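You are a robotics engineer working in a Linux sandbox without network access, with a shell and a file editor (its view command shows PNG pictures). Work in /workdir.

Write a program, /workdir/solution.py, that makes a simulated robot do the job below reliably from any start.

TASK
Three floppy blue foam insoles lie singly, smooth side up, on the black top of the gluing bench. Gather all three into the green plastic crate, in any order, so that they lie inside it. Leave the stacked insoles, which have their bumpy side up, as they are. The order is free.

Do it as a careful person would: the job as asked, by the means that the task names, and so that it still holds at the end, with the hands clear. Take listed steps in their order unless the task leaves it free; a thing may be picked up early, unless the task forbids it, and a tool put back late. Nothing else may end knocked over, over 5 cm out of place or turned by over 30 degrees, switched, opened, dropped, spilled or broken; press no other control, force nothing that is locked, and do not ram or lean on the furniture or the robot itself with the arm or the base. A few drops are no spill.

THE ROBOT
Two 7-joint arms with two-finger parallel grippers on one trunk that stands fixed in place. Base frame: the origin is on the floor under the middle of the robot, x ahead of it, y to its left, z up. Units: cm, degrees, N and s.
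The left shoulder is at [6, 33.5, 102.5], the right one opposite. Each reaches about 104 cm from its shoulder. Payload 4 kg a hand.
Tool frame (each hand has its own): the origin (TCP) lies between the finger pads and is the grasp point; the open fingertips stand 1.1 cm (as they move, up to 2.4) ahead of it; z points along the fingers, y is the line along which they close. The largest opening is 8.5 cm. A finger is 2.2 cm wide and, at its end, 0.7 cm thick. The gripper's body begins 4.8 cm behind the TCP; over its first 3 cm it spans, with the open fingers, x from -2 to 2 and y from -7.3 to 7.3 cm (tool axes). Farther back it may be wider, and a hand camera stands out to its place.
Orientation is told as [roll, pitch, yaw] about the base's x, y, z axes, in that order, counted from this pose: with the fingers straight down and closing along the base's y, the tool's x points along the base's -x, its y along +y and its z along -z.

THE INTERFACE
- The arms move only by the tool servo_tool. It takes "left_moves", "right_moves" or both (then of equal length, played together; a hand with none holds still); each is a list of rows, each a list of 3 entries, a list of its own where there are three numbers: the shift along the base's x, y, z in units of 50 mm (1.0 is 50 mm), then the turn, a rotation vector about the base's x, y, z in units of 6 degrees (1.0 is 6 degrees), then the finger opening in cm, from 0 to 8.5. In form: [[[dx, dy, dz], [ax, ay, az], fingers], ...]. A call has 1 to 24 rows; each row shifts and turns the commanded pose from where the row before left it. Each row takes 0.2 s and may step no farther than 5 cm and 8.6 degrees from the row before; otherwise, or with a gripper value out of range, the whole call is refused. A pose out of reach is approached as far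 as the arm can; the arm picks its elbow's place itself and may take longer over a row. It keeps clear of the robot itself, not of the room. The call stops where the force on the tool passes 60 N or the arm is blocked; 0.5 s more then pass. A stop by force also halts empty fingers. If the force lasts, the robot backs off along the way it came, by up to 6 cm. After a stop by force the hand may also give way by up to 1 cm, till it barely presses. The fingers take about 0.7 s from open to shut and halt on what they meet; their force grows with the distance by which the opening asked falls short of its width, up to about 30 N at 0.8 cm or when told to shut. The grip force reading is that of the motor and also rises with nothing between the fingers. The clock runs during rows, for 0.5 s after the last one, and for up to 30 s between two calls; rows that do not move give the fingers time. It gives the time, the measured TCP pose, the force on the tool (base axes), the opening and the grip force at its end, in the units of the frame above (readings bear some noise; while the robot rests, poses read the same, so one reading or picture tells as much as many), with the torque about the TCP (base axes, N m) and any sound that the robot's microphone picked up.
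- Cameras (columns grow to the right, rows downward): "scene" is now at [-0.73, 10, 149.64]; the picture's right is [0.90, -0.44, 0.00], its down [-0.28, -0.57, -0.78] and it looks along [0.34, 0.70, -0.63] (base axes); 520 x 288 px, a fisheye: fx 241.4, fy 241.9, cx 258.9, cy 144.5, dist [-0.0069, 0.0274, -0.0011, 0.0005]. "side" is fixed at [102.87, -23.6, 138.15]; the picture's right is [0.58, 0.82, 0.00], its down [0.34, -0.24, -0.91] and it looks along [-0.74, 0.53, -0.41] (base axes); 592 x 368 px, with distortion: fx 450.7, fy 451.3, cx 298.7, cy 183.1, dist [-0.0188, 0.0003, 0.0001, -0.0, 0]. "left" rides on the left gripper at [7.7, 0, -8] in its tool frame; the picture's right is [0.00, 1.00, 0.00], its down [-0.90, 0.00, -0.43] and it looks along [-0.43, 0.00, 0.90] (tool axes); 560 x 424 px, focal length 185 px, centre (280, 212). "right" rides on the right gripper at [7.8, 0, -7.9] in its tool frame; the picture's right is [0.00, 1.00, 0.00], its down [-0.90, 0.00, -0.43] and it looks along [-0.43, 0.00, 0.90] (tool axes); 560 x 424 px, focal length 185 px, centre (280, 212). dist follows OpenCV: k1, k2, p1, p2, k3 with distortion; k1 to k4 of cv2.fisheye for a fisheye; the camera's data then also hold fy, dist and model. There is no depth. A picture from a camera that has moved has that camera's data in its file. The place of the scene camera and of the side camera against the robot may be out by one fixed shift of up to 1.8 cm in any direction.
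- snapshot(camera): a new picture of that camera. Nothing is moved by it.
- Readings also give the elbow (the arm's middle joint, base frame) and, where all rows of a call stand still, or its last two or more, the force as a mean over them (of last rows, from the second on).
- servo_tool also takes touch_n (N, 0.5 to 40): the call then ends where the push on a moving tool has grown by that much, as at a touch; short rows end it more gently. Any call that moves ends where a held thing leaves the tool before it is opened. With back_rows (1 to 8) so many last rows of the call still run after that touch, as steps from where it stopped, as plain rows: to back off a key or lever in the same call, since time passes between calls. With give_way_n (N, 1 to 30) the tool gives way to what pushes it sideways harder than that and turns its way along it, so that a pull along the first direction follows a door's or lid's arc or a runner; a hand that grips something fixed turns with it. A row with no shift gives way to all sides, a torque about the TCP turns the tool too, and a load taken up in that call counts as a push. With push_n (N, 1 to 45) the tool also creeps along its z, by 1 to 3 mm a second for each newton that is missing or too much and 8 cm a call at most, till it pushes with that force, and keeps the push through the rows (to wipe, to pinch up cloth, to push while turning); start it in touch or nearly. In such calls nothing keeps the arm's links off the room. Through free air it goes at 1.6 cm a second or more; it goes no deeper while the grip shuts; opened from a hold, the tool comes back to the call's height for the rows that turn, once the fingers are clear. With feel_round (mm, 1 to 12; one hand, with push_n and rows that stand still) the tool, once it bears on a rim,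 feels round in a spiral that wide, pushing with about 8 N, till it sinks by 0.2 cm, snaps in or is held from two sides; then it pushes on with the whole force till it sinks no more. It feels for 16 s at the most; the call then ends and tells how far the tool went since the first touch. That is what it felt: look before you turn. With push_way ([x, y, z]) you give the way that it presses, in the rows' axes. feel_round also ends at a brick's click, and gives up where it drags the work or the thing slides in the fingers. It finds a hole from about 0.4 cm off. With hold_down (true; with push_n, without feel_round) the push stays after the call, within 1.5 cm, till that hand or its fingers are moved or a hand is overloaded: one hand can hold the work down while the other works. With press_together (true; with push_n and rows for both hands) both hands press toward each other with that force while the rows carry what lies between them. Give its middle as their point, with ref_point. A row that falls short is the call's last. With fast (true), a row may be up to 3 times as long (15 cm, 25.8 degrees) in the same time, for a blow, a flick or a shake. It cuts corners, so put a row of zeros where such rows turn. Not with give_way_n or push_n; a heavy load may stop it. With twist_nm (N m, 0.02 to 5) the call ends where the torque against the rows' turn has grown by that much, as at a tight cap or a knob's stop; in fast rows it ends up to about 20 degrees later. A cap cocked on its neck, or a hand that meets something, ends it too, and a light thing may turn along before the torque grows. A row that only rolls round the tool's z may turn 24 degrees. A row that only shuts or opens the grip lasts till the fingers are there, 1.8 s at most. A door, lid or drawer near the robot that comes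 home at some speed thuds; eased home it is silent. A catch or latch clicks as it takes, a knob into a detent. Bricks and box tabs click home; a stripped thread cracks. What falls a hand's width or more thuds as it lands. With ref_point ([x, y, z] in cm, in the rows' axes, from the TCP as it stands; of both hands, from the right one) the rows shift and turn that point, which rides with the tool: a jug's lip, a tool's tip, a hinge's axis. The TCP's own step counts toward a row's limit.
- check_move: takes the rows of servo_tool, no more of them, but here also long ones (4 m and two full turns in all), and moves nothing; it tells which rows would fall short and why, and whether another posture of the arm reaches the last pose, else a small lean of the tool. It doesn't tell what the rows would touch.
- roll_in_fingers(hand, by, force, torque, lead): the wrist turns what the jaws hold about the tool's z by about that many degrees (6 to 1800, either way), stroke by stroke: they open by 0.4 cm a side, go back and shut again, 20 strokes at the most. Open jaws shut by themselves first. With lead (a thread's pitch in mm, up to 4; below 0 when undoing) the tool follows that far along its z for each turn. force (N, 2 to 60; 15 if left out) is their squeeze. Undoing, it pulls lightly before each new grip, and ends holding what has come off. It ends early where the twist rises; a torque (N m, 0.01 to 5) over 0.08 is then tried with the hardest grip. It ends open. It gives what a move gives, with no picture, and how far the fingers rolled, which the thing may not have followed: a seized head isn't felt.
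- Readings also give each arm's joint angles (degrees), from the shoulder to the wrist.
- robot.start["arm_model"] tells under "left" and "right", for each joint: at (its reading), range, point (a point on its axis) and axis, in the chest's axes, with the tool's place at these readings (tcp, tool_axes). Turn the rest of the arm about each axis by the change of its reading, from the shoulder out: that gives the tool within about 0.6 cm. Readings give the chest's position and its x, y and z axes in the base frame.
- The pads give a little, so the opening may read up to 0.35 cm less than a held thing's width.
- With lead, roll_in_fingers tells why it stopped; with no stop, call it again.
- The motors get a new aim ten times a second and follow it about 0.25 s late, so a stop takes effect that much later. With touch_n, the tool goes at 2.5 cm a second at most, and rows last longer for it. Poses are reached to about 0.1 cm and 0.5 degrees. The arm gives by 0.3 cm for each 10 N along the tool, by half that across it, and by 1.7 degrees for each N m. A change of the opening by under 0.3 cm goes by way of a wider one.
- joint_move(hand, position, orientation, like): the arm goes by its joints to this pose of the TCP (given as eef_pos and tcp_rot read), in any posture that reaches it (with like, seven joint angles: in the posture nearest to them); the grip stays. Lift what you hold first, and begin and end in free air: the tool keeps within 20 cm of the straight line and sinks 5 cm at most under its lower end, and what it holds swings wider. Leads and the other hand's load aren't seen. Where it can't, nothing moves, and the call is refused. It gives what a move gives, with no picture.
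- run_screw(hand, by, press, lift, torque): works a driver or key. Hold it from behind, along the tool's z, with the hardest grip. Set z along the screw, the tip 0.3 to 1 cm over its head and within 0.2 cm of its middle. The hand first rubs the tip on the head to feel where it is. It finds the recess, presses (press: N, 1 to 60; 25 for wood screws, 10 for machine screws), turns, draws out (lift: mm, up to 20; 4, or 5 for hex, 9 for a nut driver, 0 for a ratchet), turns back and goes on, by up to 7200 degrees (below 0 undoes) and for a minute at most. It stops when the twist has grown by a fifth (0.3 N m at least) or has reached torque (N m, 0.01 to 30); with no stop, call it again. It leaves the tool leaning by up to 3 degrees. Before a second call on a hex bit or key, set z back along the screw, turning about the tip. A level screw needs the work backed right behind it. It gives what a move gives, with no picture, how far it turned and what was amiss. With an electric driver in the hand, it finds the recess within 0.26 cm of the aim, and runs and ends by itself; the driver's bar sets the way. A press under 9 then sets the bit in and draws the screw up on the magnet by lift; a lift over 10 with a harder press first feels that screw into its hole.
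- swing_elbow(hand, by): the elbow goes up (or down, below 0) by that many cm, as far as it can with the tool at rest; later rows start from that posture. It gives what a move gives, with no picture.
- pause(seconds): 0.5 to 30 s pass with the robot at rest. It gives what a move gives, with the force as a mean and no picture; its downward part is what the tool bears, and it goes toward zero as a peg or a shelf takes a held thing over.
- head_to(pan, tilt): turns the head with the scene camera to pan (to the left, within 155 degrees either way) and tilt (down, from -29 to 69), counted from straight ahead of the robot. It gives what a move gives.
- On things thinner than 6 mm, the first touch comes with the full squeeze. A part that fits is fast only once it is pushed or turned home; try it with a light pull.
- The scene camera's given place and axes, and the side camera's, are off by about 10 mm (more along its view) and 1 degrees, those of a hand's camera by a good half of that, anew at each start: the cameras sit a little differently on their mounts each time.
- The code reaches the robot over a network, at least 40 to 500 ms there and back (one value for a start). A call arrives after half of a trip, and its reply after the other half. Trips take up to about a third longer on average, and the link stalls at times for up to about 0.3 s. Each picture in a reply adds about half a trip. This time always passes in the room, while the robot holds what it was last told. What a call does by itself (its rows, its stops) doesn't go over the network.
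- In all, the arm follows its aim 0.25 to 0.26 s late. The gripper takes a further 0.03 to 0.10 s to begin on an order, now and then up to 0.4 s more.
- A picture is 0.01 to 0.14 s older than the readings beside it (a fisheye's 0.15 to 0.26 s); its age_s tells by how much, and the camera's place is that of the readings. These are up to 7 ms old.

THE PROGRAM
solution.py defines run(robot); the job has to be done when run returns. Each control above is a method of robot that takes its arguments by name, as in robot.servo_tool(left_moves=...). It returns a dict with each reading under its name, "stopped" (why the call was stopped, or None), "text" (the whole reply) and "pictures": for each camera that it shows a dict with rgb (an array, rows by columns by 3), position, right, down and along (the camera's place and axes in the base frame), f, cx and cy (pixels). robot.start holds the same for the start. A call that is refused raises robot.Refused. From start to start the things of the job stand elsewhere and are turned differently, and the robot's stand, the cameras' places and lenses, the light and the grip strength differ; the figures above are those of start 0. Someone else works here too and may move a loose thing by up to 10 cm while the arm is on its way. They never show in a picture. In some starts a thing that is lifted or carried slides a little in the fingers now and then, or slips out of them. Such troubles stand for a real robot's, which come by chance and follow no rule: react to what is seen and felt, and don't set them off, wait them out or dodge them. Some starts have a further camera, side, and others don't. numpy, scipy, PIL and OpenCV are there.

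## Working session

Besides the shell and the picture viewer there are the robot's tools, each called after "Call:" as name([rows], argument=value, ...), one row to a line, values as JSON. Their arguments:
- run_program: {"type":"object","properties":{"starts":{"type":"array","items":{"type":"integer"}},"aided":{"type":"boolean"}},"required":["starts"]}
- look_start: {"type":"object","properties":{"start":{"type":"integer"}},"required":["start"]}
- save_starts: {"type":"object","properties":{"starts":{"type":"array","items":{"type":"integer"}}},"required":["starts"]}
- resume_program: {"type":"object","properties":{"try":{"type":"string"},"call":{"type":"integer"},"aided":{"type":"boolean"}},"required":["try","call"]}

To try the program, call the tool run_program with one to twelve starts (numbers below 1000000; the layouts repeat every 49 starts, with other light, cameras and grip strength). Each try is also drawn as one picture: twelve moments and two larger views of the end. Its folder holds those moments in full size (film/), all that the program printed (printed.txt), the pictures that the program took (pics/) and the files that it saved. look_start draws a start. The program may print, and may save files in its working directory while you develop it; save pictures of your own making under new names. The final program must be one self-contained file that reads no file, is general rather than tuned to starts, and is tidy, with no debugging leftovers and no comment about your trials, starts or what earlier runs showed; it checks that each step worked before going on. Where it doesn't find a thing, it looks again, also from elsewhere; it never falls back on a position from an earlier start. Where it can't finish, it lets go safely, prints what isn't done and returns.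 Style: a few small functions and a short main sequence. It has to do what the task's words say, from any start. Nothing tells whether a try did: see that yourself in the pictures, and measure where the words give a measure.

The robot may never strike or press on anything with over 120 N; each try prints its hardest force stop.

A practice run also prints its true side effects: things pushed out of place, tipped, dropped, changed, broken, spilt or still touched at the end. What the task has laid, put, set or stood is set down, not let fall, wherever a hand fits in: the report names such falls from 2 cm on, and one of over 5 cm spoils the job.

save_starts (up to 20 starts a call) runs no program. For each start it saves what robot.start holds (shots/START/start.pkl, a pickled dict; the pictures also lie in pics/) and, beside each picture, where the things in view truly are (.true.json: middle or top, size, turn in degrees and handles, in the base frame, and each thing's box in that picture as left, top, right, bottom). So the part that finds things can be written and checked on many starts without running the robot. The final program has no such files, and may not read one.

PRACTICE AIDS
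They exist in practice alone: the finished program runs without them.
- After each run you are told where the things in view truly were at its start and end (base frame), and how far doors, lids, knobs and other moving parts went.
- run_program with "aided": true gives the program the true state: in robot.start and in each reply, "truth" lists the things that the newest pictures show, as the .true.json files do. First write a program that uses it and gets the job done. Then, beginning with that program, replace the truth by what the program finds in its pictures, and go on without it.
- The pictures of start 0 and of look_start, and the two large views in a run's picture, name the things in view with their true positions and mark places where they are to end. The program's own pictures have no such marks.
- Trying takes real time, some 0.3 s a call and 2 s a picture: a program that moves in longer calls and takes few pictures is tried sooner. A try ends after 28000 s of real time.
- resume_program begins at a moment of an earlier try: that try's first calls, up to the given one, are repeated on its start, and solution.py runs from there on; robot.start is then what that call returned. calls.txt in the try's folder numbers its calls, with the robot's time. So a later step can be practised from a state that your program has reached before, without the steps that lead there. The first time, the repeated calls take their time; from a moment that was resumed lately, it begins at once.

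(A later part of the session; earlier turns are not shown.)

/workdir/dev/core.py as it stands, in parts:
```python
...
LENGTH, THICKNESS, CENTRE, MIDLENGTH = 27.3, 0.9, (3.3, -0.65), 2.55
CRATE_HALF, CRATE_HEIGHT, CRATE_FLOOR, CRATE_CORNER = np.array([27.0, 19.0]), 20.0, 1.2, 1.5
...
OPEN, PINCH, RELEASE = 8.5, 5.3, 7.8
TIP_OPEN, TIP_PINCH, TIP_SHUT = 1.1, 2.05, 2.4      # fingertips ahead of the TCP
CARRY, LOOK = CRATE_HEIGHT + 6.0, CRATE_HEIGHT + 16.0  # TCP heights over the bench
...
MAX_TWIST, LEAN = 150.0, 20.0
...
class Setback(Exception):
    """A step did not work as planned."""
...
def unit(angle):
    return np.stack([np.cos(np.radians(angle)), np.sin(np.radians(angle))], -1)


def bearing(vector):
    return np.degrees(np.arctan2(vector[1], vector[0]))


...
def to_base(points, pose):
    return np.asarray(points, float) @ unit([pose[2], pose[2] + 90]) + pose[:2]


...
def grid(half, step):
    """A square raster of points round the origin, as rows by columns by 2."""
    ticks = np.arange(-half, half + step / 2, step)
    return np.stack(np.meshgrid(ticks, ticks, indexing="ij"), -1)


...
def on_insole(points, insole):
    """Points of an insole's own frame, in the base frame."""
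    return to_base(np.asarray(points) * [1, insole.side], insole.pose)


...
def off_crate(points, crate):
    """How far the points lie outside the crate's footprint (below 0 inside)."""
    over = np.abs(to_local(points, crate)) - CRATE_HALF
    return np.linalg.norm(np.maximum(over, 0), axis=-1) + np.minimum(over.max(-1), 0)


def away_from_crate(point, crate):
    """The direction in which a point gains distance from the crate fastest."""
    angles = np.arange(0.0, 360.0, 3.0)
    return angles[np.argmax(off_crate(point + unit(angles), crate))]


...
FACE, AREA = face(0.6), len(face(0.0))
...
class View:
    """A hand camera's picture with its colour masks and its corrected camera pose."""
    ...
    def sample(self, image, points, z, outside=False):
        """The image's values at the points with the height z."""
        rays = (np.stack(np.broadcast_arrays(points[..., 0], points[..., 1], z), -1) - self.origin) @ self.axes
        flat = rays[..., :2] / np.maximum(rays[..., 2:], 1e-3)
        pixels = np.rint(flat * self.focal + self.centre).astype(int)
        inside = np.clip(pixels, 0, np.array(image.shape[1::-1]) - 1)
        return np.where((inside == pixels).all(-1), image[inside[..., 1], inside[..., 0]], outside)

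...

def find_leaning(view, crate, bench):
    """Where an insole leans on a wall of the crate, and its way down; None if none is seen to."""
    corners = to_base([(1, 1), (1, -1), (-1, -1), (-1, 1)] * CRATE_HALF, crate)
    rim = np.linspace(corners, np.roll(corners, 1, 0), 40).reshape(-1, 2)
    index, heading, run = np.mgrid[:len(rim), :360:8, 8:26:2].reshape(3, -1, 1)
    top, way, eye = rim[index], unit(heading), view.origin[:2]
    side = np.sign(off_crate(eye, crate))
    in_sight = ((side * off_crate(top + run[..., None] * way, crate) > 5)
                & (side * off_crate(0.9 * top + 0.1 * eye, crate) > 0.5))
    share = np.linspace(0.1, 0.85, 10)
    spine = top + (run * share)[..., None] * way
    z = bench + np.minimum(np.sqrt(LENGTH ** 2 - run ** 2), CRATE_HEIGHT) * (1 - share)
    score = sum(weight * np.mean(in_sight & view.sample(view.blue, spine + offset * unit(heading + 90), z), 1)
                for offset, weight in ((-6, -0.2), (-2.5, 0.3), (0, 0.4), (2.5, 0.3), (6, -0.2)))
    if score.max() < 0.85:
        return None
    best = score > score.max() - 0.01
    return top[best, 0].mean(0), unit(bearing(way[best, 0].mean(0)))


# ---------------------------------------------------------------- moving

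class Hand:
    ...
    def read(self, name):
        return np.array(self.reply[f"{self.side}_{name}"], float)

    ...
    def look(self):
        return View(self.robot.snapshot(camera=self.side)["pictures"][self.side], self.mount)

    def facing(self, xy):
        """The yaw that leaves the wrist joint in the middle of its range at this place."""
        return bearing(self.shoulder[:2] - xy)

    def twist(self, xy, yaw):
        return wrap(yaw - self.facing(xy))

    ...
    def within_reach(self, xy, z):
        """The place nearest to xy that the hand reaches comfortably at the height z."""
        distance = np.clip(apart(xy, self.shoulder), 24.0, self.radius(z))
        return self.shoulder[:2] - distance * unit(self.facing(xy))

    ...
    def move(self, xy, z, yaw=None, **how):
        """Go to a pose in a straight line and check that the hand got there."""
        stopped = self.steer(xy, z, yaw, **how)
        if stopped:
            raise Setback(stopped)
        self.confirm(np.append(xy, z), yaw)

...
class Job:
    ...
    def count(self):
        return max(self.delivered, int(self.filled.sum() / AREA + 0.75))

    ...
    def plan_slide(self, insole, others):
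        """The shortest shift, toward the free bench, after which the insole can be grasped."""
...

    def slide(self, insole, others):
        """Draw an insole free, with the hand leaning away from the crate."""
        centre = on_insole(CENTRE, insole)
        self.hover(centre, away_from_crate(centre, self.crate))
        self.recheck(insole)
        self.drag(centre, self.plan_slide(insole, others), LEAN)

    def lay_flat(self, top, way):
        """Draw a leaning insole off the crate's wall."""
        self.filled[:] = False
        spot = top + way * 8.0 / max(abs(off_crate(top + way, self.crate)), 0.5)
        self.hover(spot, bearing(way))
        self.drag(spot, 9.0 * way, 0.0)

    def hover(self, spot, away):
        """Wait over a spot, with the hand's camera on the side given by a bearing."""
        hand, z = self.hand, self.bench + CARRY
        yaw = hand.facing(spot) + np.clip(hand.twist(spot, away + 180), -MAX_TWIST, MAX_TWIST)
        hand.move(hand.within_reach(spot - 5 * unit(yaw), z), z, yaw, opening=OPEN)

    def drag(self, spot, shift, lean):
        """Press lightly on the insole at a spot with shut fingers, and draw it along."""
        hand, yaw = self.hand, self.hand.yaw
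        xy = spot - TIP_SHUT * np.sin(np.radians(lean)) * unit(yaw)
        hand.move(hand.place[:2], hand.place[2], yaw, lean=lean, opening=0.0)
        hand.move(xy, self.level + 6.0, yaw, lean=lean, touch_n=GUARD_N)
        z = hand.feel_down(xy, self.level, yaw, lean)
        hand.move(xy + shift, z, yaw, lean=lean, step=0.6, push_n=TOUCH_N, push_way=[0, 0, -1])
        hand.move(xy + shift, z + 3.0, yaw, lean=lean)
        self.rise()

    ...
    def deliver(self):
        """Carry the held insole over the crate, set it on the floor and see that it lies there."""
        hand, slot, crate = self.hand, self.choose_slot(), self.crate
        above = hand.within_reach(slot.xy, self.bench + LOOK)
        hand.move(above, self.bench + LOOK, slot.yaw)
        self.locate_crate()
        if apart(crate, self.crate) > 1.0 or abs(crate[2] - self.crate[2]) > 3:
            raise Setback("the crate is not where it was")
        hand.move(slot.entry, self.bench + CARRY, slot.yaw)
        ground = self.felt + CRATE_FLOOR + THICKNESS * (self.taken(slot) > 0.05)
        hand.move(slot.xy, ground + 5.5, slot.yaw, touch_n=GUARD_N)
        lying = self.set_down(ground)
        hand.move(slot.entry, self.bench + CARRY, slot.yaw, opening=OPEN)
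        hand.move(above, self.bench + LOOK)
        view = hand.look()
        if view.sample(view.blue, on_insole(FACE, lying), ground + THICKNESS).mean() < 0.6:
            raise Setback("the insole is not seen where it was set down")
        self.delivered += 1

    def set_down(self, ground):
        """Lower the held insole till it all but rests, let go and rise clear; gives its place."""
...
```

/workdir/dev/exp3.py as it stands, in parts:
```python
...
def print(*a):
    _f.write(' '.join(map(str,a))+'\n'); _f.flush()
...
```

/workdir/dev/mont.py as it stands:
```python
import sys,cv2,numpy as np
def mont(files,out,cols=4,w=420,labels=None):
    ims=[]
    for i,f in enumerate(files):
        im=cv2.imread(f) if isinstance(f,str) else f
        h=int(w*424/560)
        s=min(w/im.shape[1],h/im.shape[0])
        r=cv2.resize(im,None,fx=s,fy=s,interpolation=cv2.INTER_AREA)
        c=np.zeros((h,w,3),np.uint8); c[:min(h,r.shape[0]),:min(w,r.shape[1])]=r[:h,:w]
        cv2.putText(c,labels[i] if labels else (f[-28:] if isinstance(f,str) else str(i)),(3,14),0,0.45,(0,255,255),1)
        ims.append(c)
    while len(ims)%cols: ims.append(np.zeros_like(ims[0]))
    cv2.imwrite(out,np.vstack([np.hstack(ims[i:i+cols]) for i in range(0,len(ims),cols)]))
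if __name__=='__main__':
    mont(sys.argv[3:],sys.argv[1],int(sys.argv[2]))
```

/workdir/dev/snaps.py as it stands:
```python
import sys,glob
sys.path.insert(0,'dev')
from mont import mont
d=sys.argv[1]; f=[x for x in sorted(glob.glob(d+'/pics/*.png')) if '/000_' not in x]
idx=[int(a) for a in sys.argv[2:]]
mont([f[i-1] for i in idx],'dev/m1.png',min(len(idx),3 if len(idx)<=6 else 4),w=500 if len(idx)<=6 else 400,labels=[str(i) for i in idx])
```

```bash
cd /workdir && for s in 1 3 7 8 14; do echo "== $s"; grep -E "SLIP|!!|find_loose|deliver [0-9]|leaning \(|lay_flat $|slide|locate_crate \[" runs/038_start$s/log.txt | grep -v " snap \| servo " | sed 's/np.float64//g' | cut -c1-160; done; grep -c "leaning (" runs/038_*/log.txt
```

```text
== 1
SLIPPLAN [0, 6.3263499785145]
  == locate_crate [ 29.6   74.78 -54.65]
  == find_loose ([([42.6, 17.2, 176.9], 1, 1.0), ([42.7, 29.3, 177.1], 1, 1.0), ([42.7, 5.2, 176.8], 1, 0.94)], (0.0), 0)
SLIP at [40.25, 39.91, 99.65] 7.2911628294745725
  !! deliver EMULATED slip
  == locate_crate [ 29.6   74.78 -54.65]
  == find_loose ([([42.6, 17.3, 176.9], 1, 1.0), ([42.6, 5.2, 176.8], 1, 0.93), ([40.8, 39.5, 186.4], -1, 0.88)], (0.0), 0)
  == locate_crate [ 29.54  74.75 -54.49]
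  == deliver 1
  == locate_crate [ 29.55  74.79 -54.47]
  == find_loose ([([42.6, 5.2, 176.8], 1, 0.93), ([40.8, 39.4, 186.4], -1, 0.88)], (1.0103092783505154), 1)
  == locate_crate [ 29.53  74.81 -54.55]
  == deliver 2
  == locate_crate [ 29.53  74.8  -54.52]
  == find_loose ([([40.8, 39.5, 186.5], -1, 0.88)], (2.036082474226804), 2)
  == plan_slide [-0. -3.]
  == slide 
  == locate_crate [ 29.9   75.95 -56.58]
  == find_loose ([([40.7, 36.6, 186.2], -1, 0.89)], (2.036082474226804), 2)
  == locate_crate [ 29.55  74.74 -54.48]
  !! deliver the crate is not where it was
  == locate_crate [ 29.53  74.73 -54.44]
  == deliver 3
  == locate_crate [ 29.55  74.72 -54.51]
== 3
SLIPPLAN [1, 3.6417874149570455]
  == locate_crate [ 39.01  70.16 -11.65]
  == find_loose ([([47.6, 27.3, 177.0], 1, 1.0), ([47.6, 15.2, 176.9], 1, 0.98), ([47.6, 39.3, 177.1], 1, 0.94)], (0.0), 0)
  == locate_crate [ 39.18  70.29 -11.43]
  == deliver 1
  == locate_crate [ 39.22  70.33 -11.3 ]
  == find_loose ([([47.5, 27.3, 177.0], 1, 1.0), ([47.6, 15.2, 176.8], 1, 0.98)], (1.041237113402062), 1)
SLIP at [48.88, 45.38, 102.24] 3.5376286823966154
  !! deliver EMULATED slip
  == locate_crate [ 39.15  70.33 -11.94]
  == find_loose ([([47.6, 15.3, 177.0], 1, 0.98), ([55.6, 40.6, 183.0], -1, 0.88)], (1.041237113402062), 1)
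  == locate_crate [ 39.11  70.27 -11.34]
  == deliver 2
  == locate_crate [ 39.08  70.31 -11.34]
  == find_loose ([([55.6, 40.5, 183.0], -1, 0.88)], (2.020618556701031), 2)
  == plan_slide [-2.5  -4.33]
  == slide 
  == locate_crate [ 39.02  70.23 -11.74]
  == find_loose ([([53.1, 36.4, 180.8], -1, 0.96)], (1.9639175257731958), 2)
  == locate_crate [ 39.14  70.35 -11.25]
  == deliver 3
  == locate_crate [ 39.14  70.32 -11.22]
== 7
SLIPPLAN [0, -3.2599838188227297]
  == locate_crate [ 29.99  74.98 -13.6 ]
  == find_loose ([([42.5, 22.1, 176.9], 1, 1.0), ([42.5, 10.1, 176.9], 1, 0.99), ([42.5, 34.2, 177.1], 1, 0.94)], (0.0), 0)
SLIP at [36.45, 55.75, 102.57] -1.9993797313254298
  !! deliver EMULATED slip
  == locate_crate [ 30.04  75.01 -14.23]
  == find_loose ([([42.5, 22.1, 176.9], 1, 1.0), ([42.5, 10.1, 176.9], 1, 0.98), ([42.2, 50.7, 345.0], -1, 0.46)], (0.0), 0)
  == locate_crate [ 30.02  74.95 -13.66]
  == deliver 1
  == locate_crate [ 30.02  74.99 -13.66]
  == find_loose ([([42.5, 10.2, 176.9], 1, 0.98), ([42.2, 50.5, 346.4], -1, 0.47)], (1.0515463917525774), 1)
  == locate_crate [ 29.93  75.06 -14.08]
  == deliver 2
  == locate_crate [ 29.94  75.06 -14.04]
  == find_loose ([([42.2, 50.7, 345.1], -1, 0.47)], (2.0412371134020617), 2)
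  !! recheck the insole is not where it was
  !! slide the insole is not where it was
  == locate_crate [ 29.94  75.06 -14.04]
  == find_loose ([([42.3, 50.7, 345.3], -1, 0.47)], (2.0412371134020617), 2)
  !! recheck the insole is not where it was
  !! slide the insole is not where it was
  == locate_crate [ 30.08  75.23 -14.43]
  == find_loose ([([42.2, 50.6, 345.5], -1, 0.5)], (2.077319587628866), 2)
  !! recheck the insole is not where it was
  !! slide the insole is not where it was
  == locate_crate [ 30.08  75.23 -14.43]
  == find_loose ([([42.3, 50.7, 345.2], -1, 0.48)], (2.077319587628866), 2)
  == plan_slide [-2.33 -8.69]
  == slide 
  == locate_crate [ 30.05  75.21 -14.33]
  == find_loose ([([43.5, 39.5, 155.3], 1, 1.0)], (2.077319587628866), 2)
  == locate_crate [ 30.08  74.94 -13.54]
  == deliver 3
  == locate_crate [ 30.07  74.97 -13.64]
== 8
SLIPPLAN [0, 0.8711615830200294]
  == locate_crate [ 28.33  74.23 -18.91]
  == find_loose ([([42.6, 10.3, 177.2], 1, 0.99), ([42.5, 22.3, 177.2], 1, 0.96), ([42.5, 34.3, 177.3], 1, 0.93)], (0.0), 0)
SLIP at [38.27, 48.36, 101.44] 2.2957943692597027
  !! deliver EMULATED slip
  == locate_crate [ 27.94  74.01 -18.  ]
  == find_loose ([([45.4, 42.8, 161.7], -1, 1.0), ([42.7, 10.3, 177.3], 1, 0.99), ([42.5, 22.3, 177.2], 1, 0.96)], (0.0), 0)
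  == locate_crate [ 28.34  74.17 -18.67]
  == deliver 1
  == locate_crate [ 28.33  74.18 -18.62]
  == find_loose ([([45.4, 42.9, 161.7], -1, 1.0), ([42.7, 10.3, 177.3], 1, 0.99)], (0.9690721649484536), 1)
  == locate_crate [ 28.37  74.17 -18.68]
  == deliver 2
  == locate_crate [ 28.27  74.13 -18.68]
  == find_loose ([([45.4, 42.8, 161.7], -1, 1.0)], (1.9690721649484537), 2)
  == plan_slide [-0. -7.]
  == slide 
  == locate_crate [ 28.27  74.25 -19.09]
  == find_loose ([([45.3, 37.0, 176.9], -1, 1.0)], (1.9742268041237114), 2)
  == locate_crate [ 28.35  74.29 -18.65]
  == deliver 3
  == locate_crate [ 28.34  74.25 -18.58]
== 14
SLIPPLAN [2, 5.37943881644048]
  == locate_crate [ 81.61  35.34 -36.75]
  == find_loose ([([59.9, -7.2, 132.0], 1, 0.99), ([51.5, -15.7, 131.9], 1, 0.99), ([68.4, 1.3, 132.1], 1, 0.94)], (0.0), 0)
  == locate_crate [ 81.51  35.43 -36.98]
  == deliver 1
  == locate_crate [ 81.5   35.4  -36.83]
  == find_loose ([([59.9, -7.2, 131.9], 1, 0.99), ([51.5, -15.7, 131.9], 1, 0.99)], (1.0051546391752577), 1)
  == locate_crate [ 81.54  35.44 -37.07]
  == deliver 2
  == locate_crate [ 81.52  35.43 -36.84]
  == find_loose ([([51.5, -15.7, 131.9], 1, 0.98)], (2.015463917525773), 2)
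SLIP at [62.63, 20.09, 104.13] 4.519463303308342
  !! deliver EMULATED slip
  == locate_crate [ 81.89  35.75 -37.85]
  == find_loose ([], (2.015463917525773), 2)
  == find_loose ([], (2.015463917525773), 2)
  == find_loose ([], (2.015463917525773), 2)
  == find_loose ([], (2.015463917525773), 2)
  == find_loose ([], (2.015463917525773), 2)
  == find_loose ([], (2.015463917525773), 2)
  == find_loose ([], (2.015463917525773), 2)
  == find_loose ([], (2.0), 2)
  == find_loose ([], (2.0), 2)
  == find_loose ([], (2.0), 2)
  == find_loose ([], (2.0), 2)
  == find_loose ([], (2.0309278350515463), 2)
runs/038_start0/log.txt:0
runs/038_start1/log.txt:0
runs/038_start10/log.txt:0
runs/038_start11/log.txt:0
runs/038_start12/log.txt:0
runs/038_start14/log.txt:0
runs/038_start3/log.txt:0
runs/038_start5/log.txt:0
runs/038_start6/log.txt:0
runs/038_start7/log.txt:0
runs/038_start8/log.txt:0
runs/038_start9/log.txt:0
```

```bash
cd /workdir && grep -E " snap " runs/038_start7/log.txt | sed -n '28,45p'; python3 dev/snaps.py runs/038_start7 29 30 31 36 39 40
```

```text
79 snap 28 _run_module_as_main/_run_code/deliver/look
80 snap 29 _run_code/fetch/locate_crate/look
82 snap 30 search/<genexpr>/look_over/look
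84 snap 31 take_one/slide/recheck/look
85 snap 32 _run_code/fetch/locate_crate/look
87 snap 33 search/<genexpr>/look_over/look
89 snap 34 take_one/slide/recheck/look
90 snap 35 _run_code/fetch/locate_crate/look
92 snap 36 fetch/locate_crate/look_over/look
94 snap 37 search/<genexpr>/look_over/look
96 snap 38 take_one/slide/recheck/look
97 snap 39 _run_code/fetch/locate_crate/look
99 snap 40 search/<genexpr>/look_over/look
101 snap 41 take_one/slide/recheck/look
109 snap 42 _run_code/fetch/locate_crate/look
111 snap 43 fetch/locate_crate/look_over/look
113 snap 44 search/<genexpr>/look_over/look
115 snap 45 take_one/pick/recheck/look
```

View /workdir/dev/m1.png

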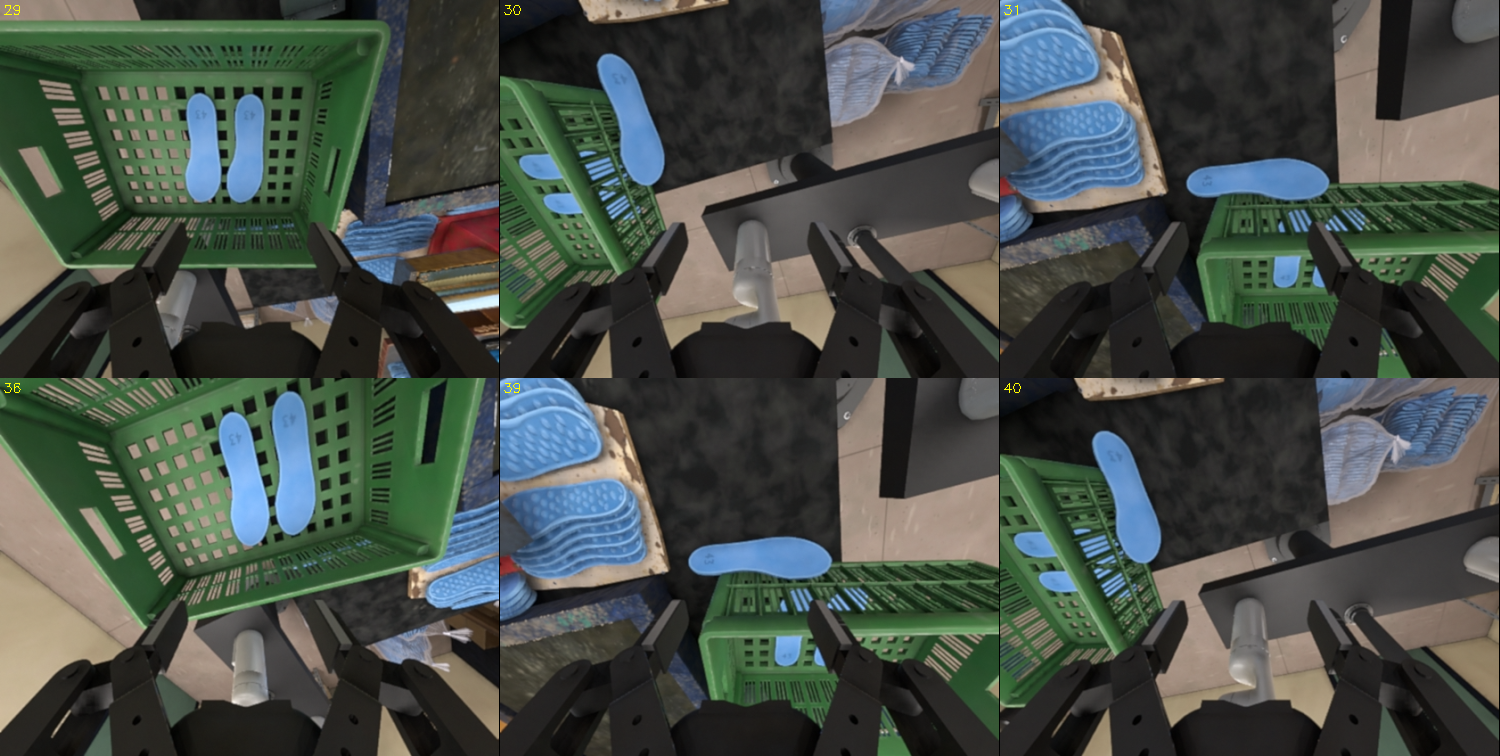

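```bash
cd /workdir && python3 - <<'E'
p='dev/core.py'; s=open(p).read()
def rep(a,b):
    global s
    assert s.count(a)==1,(a,s.count(a))
    s=s.replace(a,b)
def cut(a,b,new):
    global s
    i=s.index(a); j=s.index(b,i)
    s=s[:i]+new+s[j:]
cut('    def slide(self, insole, others):','        hand.move(xy, self.level + 6.0, yaw, lean=lean','''    def slide(self, insole, others):
        """Draw an insole free, with the hand leaning away from the crate."""
        centre = on_insole(CENTRE, insole)
        self.drag(centre, self.plan_slide(insole, others), away_from_crate(centre, self.crate), LEAN)

    def lay_flat(self, top, way):
        """Draw a leaning insole off the crate's wall."""
        self.filled[:] = False
        spot = top + way * 7.5 / max(abs(off_crate(top + way, self.crate)), 0.5)
        self.drag(spot, 9.0 * way, bearing(way), 0.0)

    def drag(self, spot, shift, away, lean):
        """Press lightly on an insole with shut fingers and draw it along, the camera turned away."""
        hand = self.hand
        yaw = hand.facing(spot) + np.clip(hand.twist(spot, away + 180), -MAX_TWIST, MAX_TWIST)
        xy = spot - TIP_SHUT * np.sin(np.radians(lean)) * unit(yaw)
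        above = hand.within_reach(xy - 4 * unit(yaw), self.bench + CARRY)
        hand.move(above, self.bench + CARRY, yaw, opening=OPEN)
        view = hand.look()
        if view.sample(view.blue, spot + grid(1.0, 0.5), self.level).mean() < 0.6:
            raise Setback("the insole is not where it was")
        hand.move(above, self.bench + CARRY, yaw, lean=lean, opening=0.0)
''')
open(p,'w').write(s)
E
sed -e 's/if score.max() < 0.85:/return score.max()\n    if 0:/' dev/core.py > dev/core_t.py
cat > dev/test_lean.py <<'E'
import sys,json,glob,re,time,numpy as np
sys.path.insert(0,'dev')
from core_t import *
from PIL import Image
from multiprocessing import Pool
np.set_printoptions(suppress=True,precision=1)
def load(f):
    j=json.load(open(f[:-4]+'.json')); d={k:np.array(v) if isinstance(v,list) else v for k,v in j.items()}
    d['rgb']=np.array(Image.open(f).convert('RGB')); return d
def nums(t): return [float(x) for x in re.findall(r'-?\d+\.\d*(?:e-?\d+)?',t)]
def one(d):
    f=[x for x in sorted(glob.glob(d+'/pics/*.png')) if '/000_' not in x]
    out=[]
    for l in open(d+'/log.txt'):
        if '== survey' in l: n=nums(l.replace('float64','')); level=n[0]; mount=np.array(n[3:9])
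        if '== locate_crate' in l: crate=np.array(nums(l))
        if ' snap ' in l and sys.argv[1] in l:
            k=int(l.split()[2]); v=View(load(f[k-1]),mount)
            out.append('%d:%.2f(%.0f)'%(k,find_leaning(v,crate,level-0.9),off_crate(v.origin[:2],crate)))
    return d[5:]+' '+' '.join(out)
for r in Pool(4).map(one,sys.argv[2:]): print(r)
E
python3 dev/test_lean.py deliver/look runs/035_* runs/036_* runs/038_*; python3 dev/test_lean.py search runs/038_start14 runs/037*
```

```text
035_start115666 13:0.71(-9) 22:0.74(-9) 31:0.71(-9)
035_start203556 13:0.65(-9) 22:0.71(-9) 31:0.74(-9)
035_start212473 13:0.71(-9) 22:0.74(-9) 31:0.74(-9)
035_start222963 13:0.64(-9) 22:0.71(-9) 31:0.68(-10)
035_start256372 15:0.71(-8) 24:0.74(-8) 37:0.71(-10)
035_start266441 13:0.64(-9) 22:0.71(-9) 31:0.67(-9)
035_start267448 13:0.74(-10) 22:0.74(-10) 31:0.74(-10)
035_start3018 13:0.71(-8) 22:0.71(-8) 31:0.74(-8)
035_start336446 13:0.71(-9) 22:0.74(-9) 31:0.60(-3)
035_start346104 13:0.71(-9) 22:0.68(-9) 31:0.71(-10)
035_start714373 14:0.74(-8) 23:0.69(-8) 36:0.74(-8)
035_start8697 15:0.71(-8) 24:0.74(-8) 37:0.74(-8)
036_start291796 13:0.71(-8) 22:0.69(-8) 31:0.71(-8)
036_start316253 13:0.71(-9) 22:0.72(-9) 31:0.74(-8)
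036_start319501 14:0.74(-8) 23:0.67(-8) 36:0.71(-8)
036_start328942 13:0.71(-9) 22:0.71(-9) 31:0.69(-9)
036_start34757 13:0.71(-8) 22:0.69(-8) 31:0.71(-8)
036_start464633 13:0.71(-9) 22:0.71(-9) 31:0.74(-9)
036_start479857 13:0.68(-9) 22:0.71(-9) 31:0.71(-9)
036_start503738 13:0.74(-10) 22:0.74(-9) 31:0.74(-9)
036_start580082 13:0.71(-9) 22:0.74(-9) 31:0.74(-9)
036_start615454 13:0.57(-3) 22:0.71(-8) 31:0.50(-5)
036_start666329 13:0.68(-9) 22:0.74(-8) 31:0.71(-8)
036_start865931 13:0.71(-10) 22:0.74(-10) 31:0.74(-10)
038_start0 13:0.71(-9) 28:0.65(-8) 37:0.71(-9)
038_start1 19:0.71(-9) 28:0.68(-9) 41:0.71(-9)
038_start10 13:0.68(-9) 22:0.71(-9) 41:0.71(-9)
038_start11 19:0.71(-9) 28:0.69(-9) 41:0.71(-9)
038_start12 13:0.68(-8) 28:0.57(-3)
038_start14 13:0.60(-3) 22:0.71(-8)
038_start3 13:0.71(-9) 28:0.74(-9) 41:0.74(-9)
038_start5 13:0.71(-9) 22:0.71(-8) 41:0.71(-9)
038_start6 19:0.64(-9) 28:0.74(-9) 37:0.74(-9)
038_start7 19:0.71(-9) 28:0.69(-9) 51:0.71(-8)
038_start8 19:0.64(-9) 28:0.74(-9) 41:0.72(-9)
038_start9 19:0.71(-9) 28:0.74(-9) 41:0.74(-9)
038_start14 6:0.40(26) 15:0.17(26) 24:0.17(26) 30:0.21(27) 31:0.71(-15) 32:0.24(11) 33:0.55(-2) 34:0.65(11) 35:0.68(-10) 36:0.14(27) 37:0.71(-13) 38:0.57(12) 39:0.33(-2) 40:0.79(10) 41:0.67(-5)
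037_start17 6:0.38(26) 15:0.10(26) 24:0.10(26) 30:0.31(26) 31:1.00(-19) 33:0.15(26) 34:0.77(-19) 35:0.27(11) 36:0.08(11) 37:0.56(-1) 38:0.00(3) 39:0.00(26) 40:0.74(-19)
```

```bash
cd /workdir && python3 - <<'E'
p='dev/core.py'; s=open(p).read()
def rep(a,b):
    global s
    assert s.count(a)==1,(a,s.count(a))
    s=s.replace(a,b)
def cut(a,b,new):
    global s
    i=s.index(a); j=s.index(b,i)
    s=s[:i]+new+s[j:]
cut('def find_leaning','# ---------------------------------------------------------------- moving','''def find_leaning(view, crate, bench):
    """Where an insole leans on a wall of the crate, and its way down; None if none is seen to."""
    corners = to_base([(1, 1), (1, -1), (-1, -1), (-1, 1)] * CRATE_HALF, crate)
    rim = np.linspace(corners, np.roll(corners, 1, 0), 40).reshape(-1, 2)
    index, heading, extent = np.mgrid[:len(rim), :360:8, 8:26:2].reshape(3, -1, 1)
    top, way, eye = rim[index], unit(heading), view.origin[:2]
    share = np.linspace(0.1, 0.85, 10)
    spine = top + (extent * share)[..., None] * way
    z = bench + np.minimum(np.sqrt(LENGTH ** 2 - extent ** 2), CRATE_HEIGHT) * (1 - share)
    side = np.sign(off_crate(eye, crate))
    possible = ((side * off_crate(spine[:, -1:], crate) > 4) & view.sample(view.blue, spine[:, :1], z[:, :1])
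                & (side * off_crate(0.9 * top + 0.1 * eye, crate) > 0.6))
    score = sum(weight * np.mean(possible & view.sample(view.blue, spine + offset * unit(heading + 90), z), 1)
                for offset, weight in ((-6, -0.2), (-2.5, 0.3), (0, 0.4), (2.5, 0.3), (6, -0.2)))
    if score.max() < 0.85:
        return None
    best = score > score.max() - 0.01
    return top[best, 0].mean(0), unit(bearing(way[best, 0].mean(0)))


''')
rep('''        if view.sample(view.blue, on_insole(FACE, lying), ground + THICKNESS).mean() < 0.6:
            raise Setback("the insole is not seen where it was set down")
''','''        if view.sample(view.blue, on_insole(FACE, lying), ground + THICKNESS).mean() < 0.6:
            raise Setback("the insole is not seen where it was set down")
        if find_leaning(view, self.crate, self.bench):
            raise Setback("an insole leans on the crate's wall")
''')
open(p,'w').write(s)
E
sed -e 's/if score.max() < 0.85:/return score.max()\n    if 0:/' dev/core.py > dev/core_t.py
python3 dev/test_lean.py deliver/look runs/035_* runs/036_* runs/038_*; python3 dev/test_lean.py search runs/038_start14 runs/037*;  python3 dev/test_lean.py find_loose runs/034*
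```

```text
035_start115666 13:0.00(-9) 22:0.00(-9) 31:0.02(-9)
035_start203556 13:0.00(-9) 22:0.00(-9) 31:0.00(-9)
035_start212473 13:0.00(-9) 22:0.00(-9) 31:0.00(-9)
035_start222963 13:0.00(-9) 22:0.00(-9) 31:0.00(-10)
035_start256372 15:0.00(-8) 24:0.00(-8) 37:0.00(-10)
035_start266441 13:0.00(-9) 22:0.00(-9) 31:0.46(-9)
035_start267448 13:0.00(-10) 22:0.00(-10) 31:0.18(-10)
035_start3018 13:0.00(-8) 22:0.00(-8) 31:0.00(-8)
035_start336446 13:0.00(-9) 22:0.00(-9) 31:0.00(-3)
035_start346104 13:0.00(-9) 22:0.00(-9) 31:0.00(-10)
035_start714373 14:0.00(-8) 23:0.36(-8) 36:0.00(-8)
035_start8697 15:0.11(-8) 24:0.19(-8) 37:0.00(-8)
036_start291796 13:0.00(-8) 22:0.00(-8) 31:0.00(-8)
036_start316253 13:0.00(-9) 22:0.00(-9) 31:0.00(-8)
036_start319501 14:0.00(-8) 23:0.35(-8) 36:0.00(-8)
036_start328942 13:0.00(-9) 22:0.00(-9) 31:0.00(-9)
036_start34757 13:0.00(-8) 22:0.00(-8) 31:0.00(-8)
036_start464633 13:0.00(-9) 22:0.00(-9) 31:0.00(-9)
036_start479857 13:0.00(-9) 22:0.00(-9) 31:0.00(-9)
036_start503738 13:0.00(-10) 22:0.00(-9) 31:0.00(-9)
036_start580082 13:0.00(-9) 22:0.00(-9) 31:0.00(-9)
036_start615454 13:0.00(-3) 22:0.11(-8) 31:0.00(-5)
036_start666329 13:0.10(-9) 22:0.00(-8) 31:0.30(-8)
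036_start865931 13:0.07(-10) 22:0.00(-10) 31:0.47(-10)
038_start0 13:0.00(-9) 28:0.00(-8) 37:0.00(-9)
038_start1 19:0.10(-9) 28:0.33(-9) 41:0.00(-9)
038_start10 13:0.04(-9) 22:0.00(-9) 41:0.00(-9)
038_start11 19:0.17(-9) 28:0.41(-9) 41:0.00(-9)
038_start12 13:0.00(-8) 28:0.00(-3)
038_start14 13:0.00(-3) 22:0.41(-8)
038_start3 13:0.07(-9) 28:0.57(-9) 41:0.24(-9)
038_start5 13:0.00(-9) 22:0.00(-8) 41:0.00(-9)
038_start6 19:0.00(-9) 28:0.00(-9) 37:0.24(-9)
038_start7 19:0.00(-9) 28:0.00(-9) 51:0.00(-8)
038_start8 19:0.27(-9) 28:0.55(-9) 41:0.00(-9)
038_start9 19:0.12(-9) 28:0.43(-9) 41:0.00(-9)
038_start14 6:0.00(26) 15:0.17(26) 24:0.15(26) 30:0.21(27) 31:0.00(-15) 32:0.13(11) 33:0.00(-2) 34:0.50(11) 35:0.48(-10) 36:0.00(27) 37:0.19(-13) 38:0.13(12) 39:0.00(-2) 40:0.79(10) 41:0.19(-5)
037_start17 6:0.00(26) 15:0.00(26) 24:0.10(26) 30:0.10(26) 31:1.00(-19) 33:0.17(26) 34:0.00(-19) 35:0.00(11) 36:0.08(11) 37:0.00(-1) 38:0.00(3) 39:0.00(26) 40:0.00(-19)
034_start1 6:0.00(26) 12:0.04(26) 21:0.00(26) 30:0.00(26)
034_start14 6:0.00(26) 15:0.15(26) 24:0.15(26) 30:0.15(26) 31:0.96(-16)
034_start17 6:0.00(26) 15:0.00(26) 24:0.10(26) 30:0.10(27) 31:1.00(-19) 32:0.00(9) 33:0.00(7) 34:1.00(-1) 35:0.00(2) 36:0.00(26) 37:1.00(-19)
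034_start2 6:0.00(17) 12:0.54(18) 21:0.56(17) 25:0.46(18) 34:0.10(17)
034_start21 8:0.45(15) 17:0.24(15) 23:0.02(15) 32:0.27(15) 36:0.00(15)
034_start22 6:0.00(35) 15:0.00(35) 22:0.00(35) 31:0.11(35)
034_start3 6:0.00(21) 15:0.14(21) 21:0.14(21) 30:0.14(21)
034_start5 6:0.00(35) 15:0.17(35) 24:0.20(35) 30:0.27(35)
034_start6 6:0.00(31) 12:0.00(31) 21:0.18(31) 30:0.17(31)
```

```bash
cd /workdir && python3 dev/snaps.py runs/038_start14 29 34 35 38 40 41; grep -E "^(8[0-9]|9[0-9]|10[0-9]) servo" runs/038_start14/log.txt | cut -c1-110
```

```text
80 servo l t177 [62.63, 20.09, 104.13] [0.0, 0.0, 79.5] F [0.7, 0.7, 0.6] w 5.36 g 0.2  _run_code/deliver/move
81 servo l t178 [62.63, 20.09, 104.13] [0.0, 0.0, 79.5] F [0.5, -0.3, -0.5] w 8.53 g 0.1  _run_code/rise/move/
83 servo l t182 [52.7, 0.28, 107.46] [-0.3, -0.1, 145.0] F [0.1, 0.6, 0.8] w 8.53 g 0.1  <genexpr>/look_over/m
85 servo l t187 [68.32, 35.37, 107.82] [0.3, 0.0, -178.6] F [-0.1, 0.8, 0.4] w 8.53 g 0.0  <genexpr>/look_over
87 servo l t191 [56.07, 14.53, 107.38] [0.3, 0.1, 159.3] F [0.2, -0.3, 0.0] w 8.53 g 0.0  search/look_over/mov
89 servo l t194 [67.44, 21.34, 107.6] [-0.3, -0.3, 168.5] F [0.2, -0.6, -0.5] w 8.53 g 0.0  search/look_over/m
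91 servo l t199 [45.22, 55.16, 107.57] [0.0, 0.4, -150.9] F [0.0, -0.8, 0.7] w 8.53 g 0.0  search/look_over/mo
93 servo l t203 [66.14, 50.2, 107.64] [-0.2, -0.2, -164.5] F [0.0, 1.1, -0.4] w 8.53 g 0.0  search/look_over/m
95 servo l t209 [52.33, -8.35, 107.54] [0.1, 0.6, -145.4] F [0.7, -1.2, 0.0] w 8.53 g 0.1  <genexpr>/look_over
97 servo l t214 [68.36, 29.21, 107.61] [0.2, -0.6, -108.4] F [-0.7, -0.5, -0.1] w 8.53 g 0.0  <genexpr>/look_o
99 servo l t218 [58.47, 5.88, 107.56] [0.2, 0.0, -130.5] F [0.0, -0.5, 0.1] w 8.53 g 0.0  search/look_over/mov
101 servo l t222 [66.11, 17.03, 107.69] [-0.1, 0.1, -121.4] F [-0.1, -0.1, -0.1] w 8.53 g 0.0  search/look_ove
103 servo l t227 [53.29, 51.34, 107.5] [0.1, -0.2, -81.0] F [-0.9, -0.7, -0.6] w 8.53 g 0.1  search/look_over/
105 servo l t230 [53.21, 51.43, 107.6] [-0.3, 0.3, -81.0] F [1.0, 0.2, -0.7] w 8.53 g 0.0  search/look_over/mo
107 servo l t235 [67.23, 45.65, 107.46] [0.0, 0.1, -94.4] F [0.0, 0.7, 0.5] w 8.53 g 0.1  search/look_over/mov
109 servo l t240 [57.1, -2.64, 107.7] [-0.3, -0.2, 144.4] F [0.0, -0.6, -0.2] w 8.53 g 0.0  _run_code/withdraw
```

View /workdir/dev/m1.png

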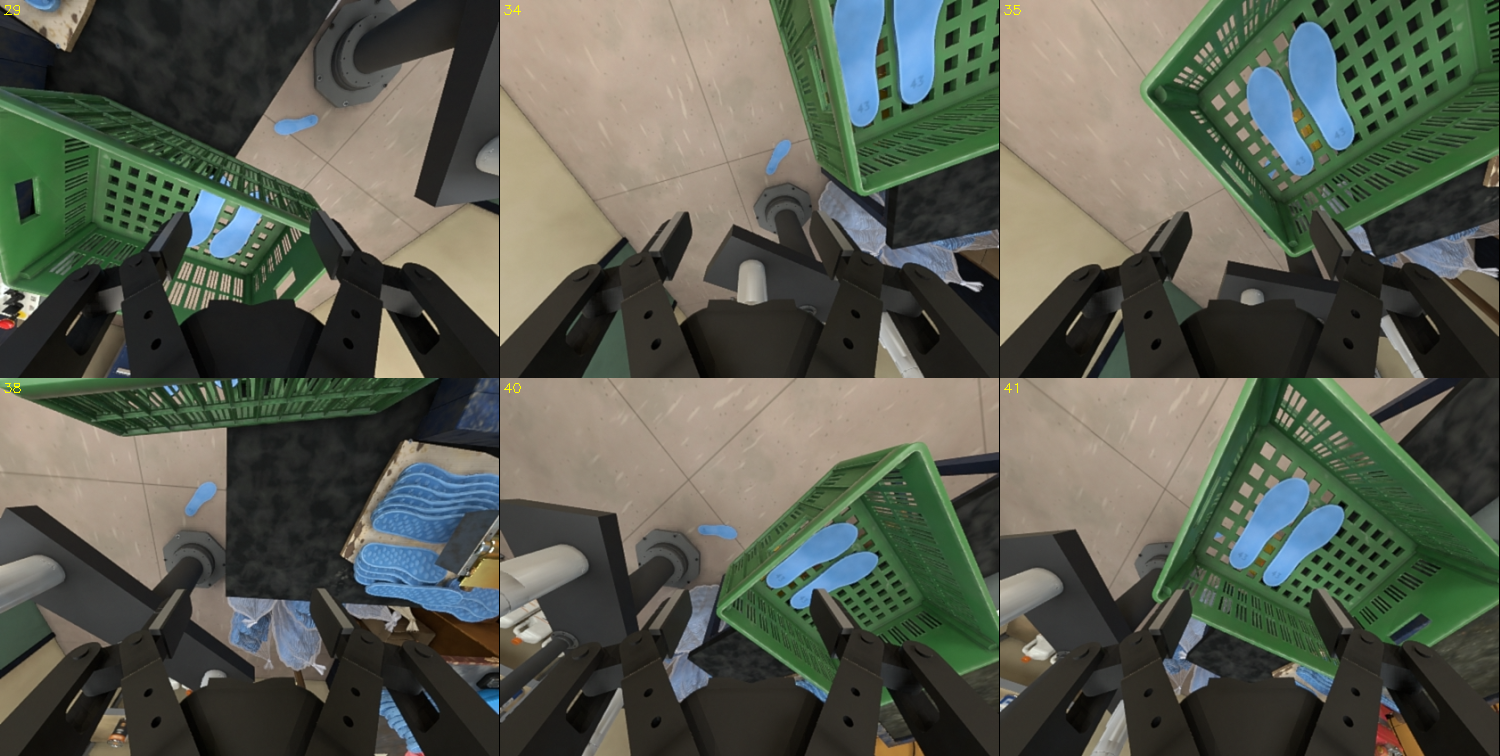

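```bash
cd /workdir && python3 - <<'E'
p='dev/core.py'; s=open(p).read()
def rep(a,b):
    global s
    assert s.count(a)==1,(a,s.count(a))
    s=s.replace(a,b)
rep('''    possible = ((side * off_crate(spine[:, -1:], crate) > 4) & view.sample(view.blue, spine[:, :1], z[:, :1])
                & (side * off_crate(0.9 * top + 0.1 * eye, crate) > 0.6))
''','''    faces_camera = side * off_crate(0.9 * top + 0.1 * eye, crate) > 0.6
    stands_off = np.all(side * off_crate(spine, crate) > 5 * share, 1, keepdims=True)
    possible = faces_camera & stands_off & view.sample(view.blue, spine[:, :1], z[:, :1])
''')
open(p,'w').write(s)
E
sed -e 's/if score.max() < 0.85:/return score.max()\n    if 0:/' dev/core.py > dev/core_t.py
python3 dev/test_lean.py search runs/038_start14 runs/037*;  python3 dev/test_lean.py find_loose runs/034_start14 runs/034_start17
sed -i 's/^SEED, RANGE = .*/SEED, RANGE = 1, (-12, -4)/' dev/slip2.py;  cat dev/core.py dev/tail.py dev/slip2.py > solution.py && python3 -c "import solution; print('ok')"
```

```text
038_start14 6:0.00(26) 15:0.17(26) 24:0.15(26) 30:0.21(27) 31:0.00(-15) 32:0.13(11) 33:0.00(-2) 34:0.50(11) 35:0.48(-10) 36:0.00(27) 37:0.19(-13) 38:0.13(12) 39:0.00(-2) 40:0.79(10) 41:0.19(-5)
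037_start17 6:0.00(26) 15:0.00(26) 24:0.10(26) 30:0.10(26) 31:1.00(-19) 33:0.15(26) 34:0.00(-19) 35:0.00(11) 36:0.08(11) 37:0.00(-1) 38:0.00(3) 39:0.00(26) 40:0.00(-19)
034_start14 6:0.00(26) 15:0.15(26) 24:0.15(26) 30:0.15(26) 31:0.96(-16)
034_start17 6:0.00(26) 15:0.00(26) 24:0.10(26) 30:0.10(27) 31:1.00(-19) 32:0.00(9) 33:0.00(7) 34:1.00(-1) 35:0.00(2) 36:0.00(26) 37:1.00(-19)
ok
```

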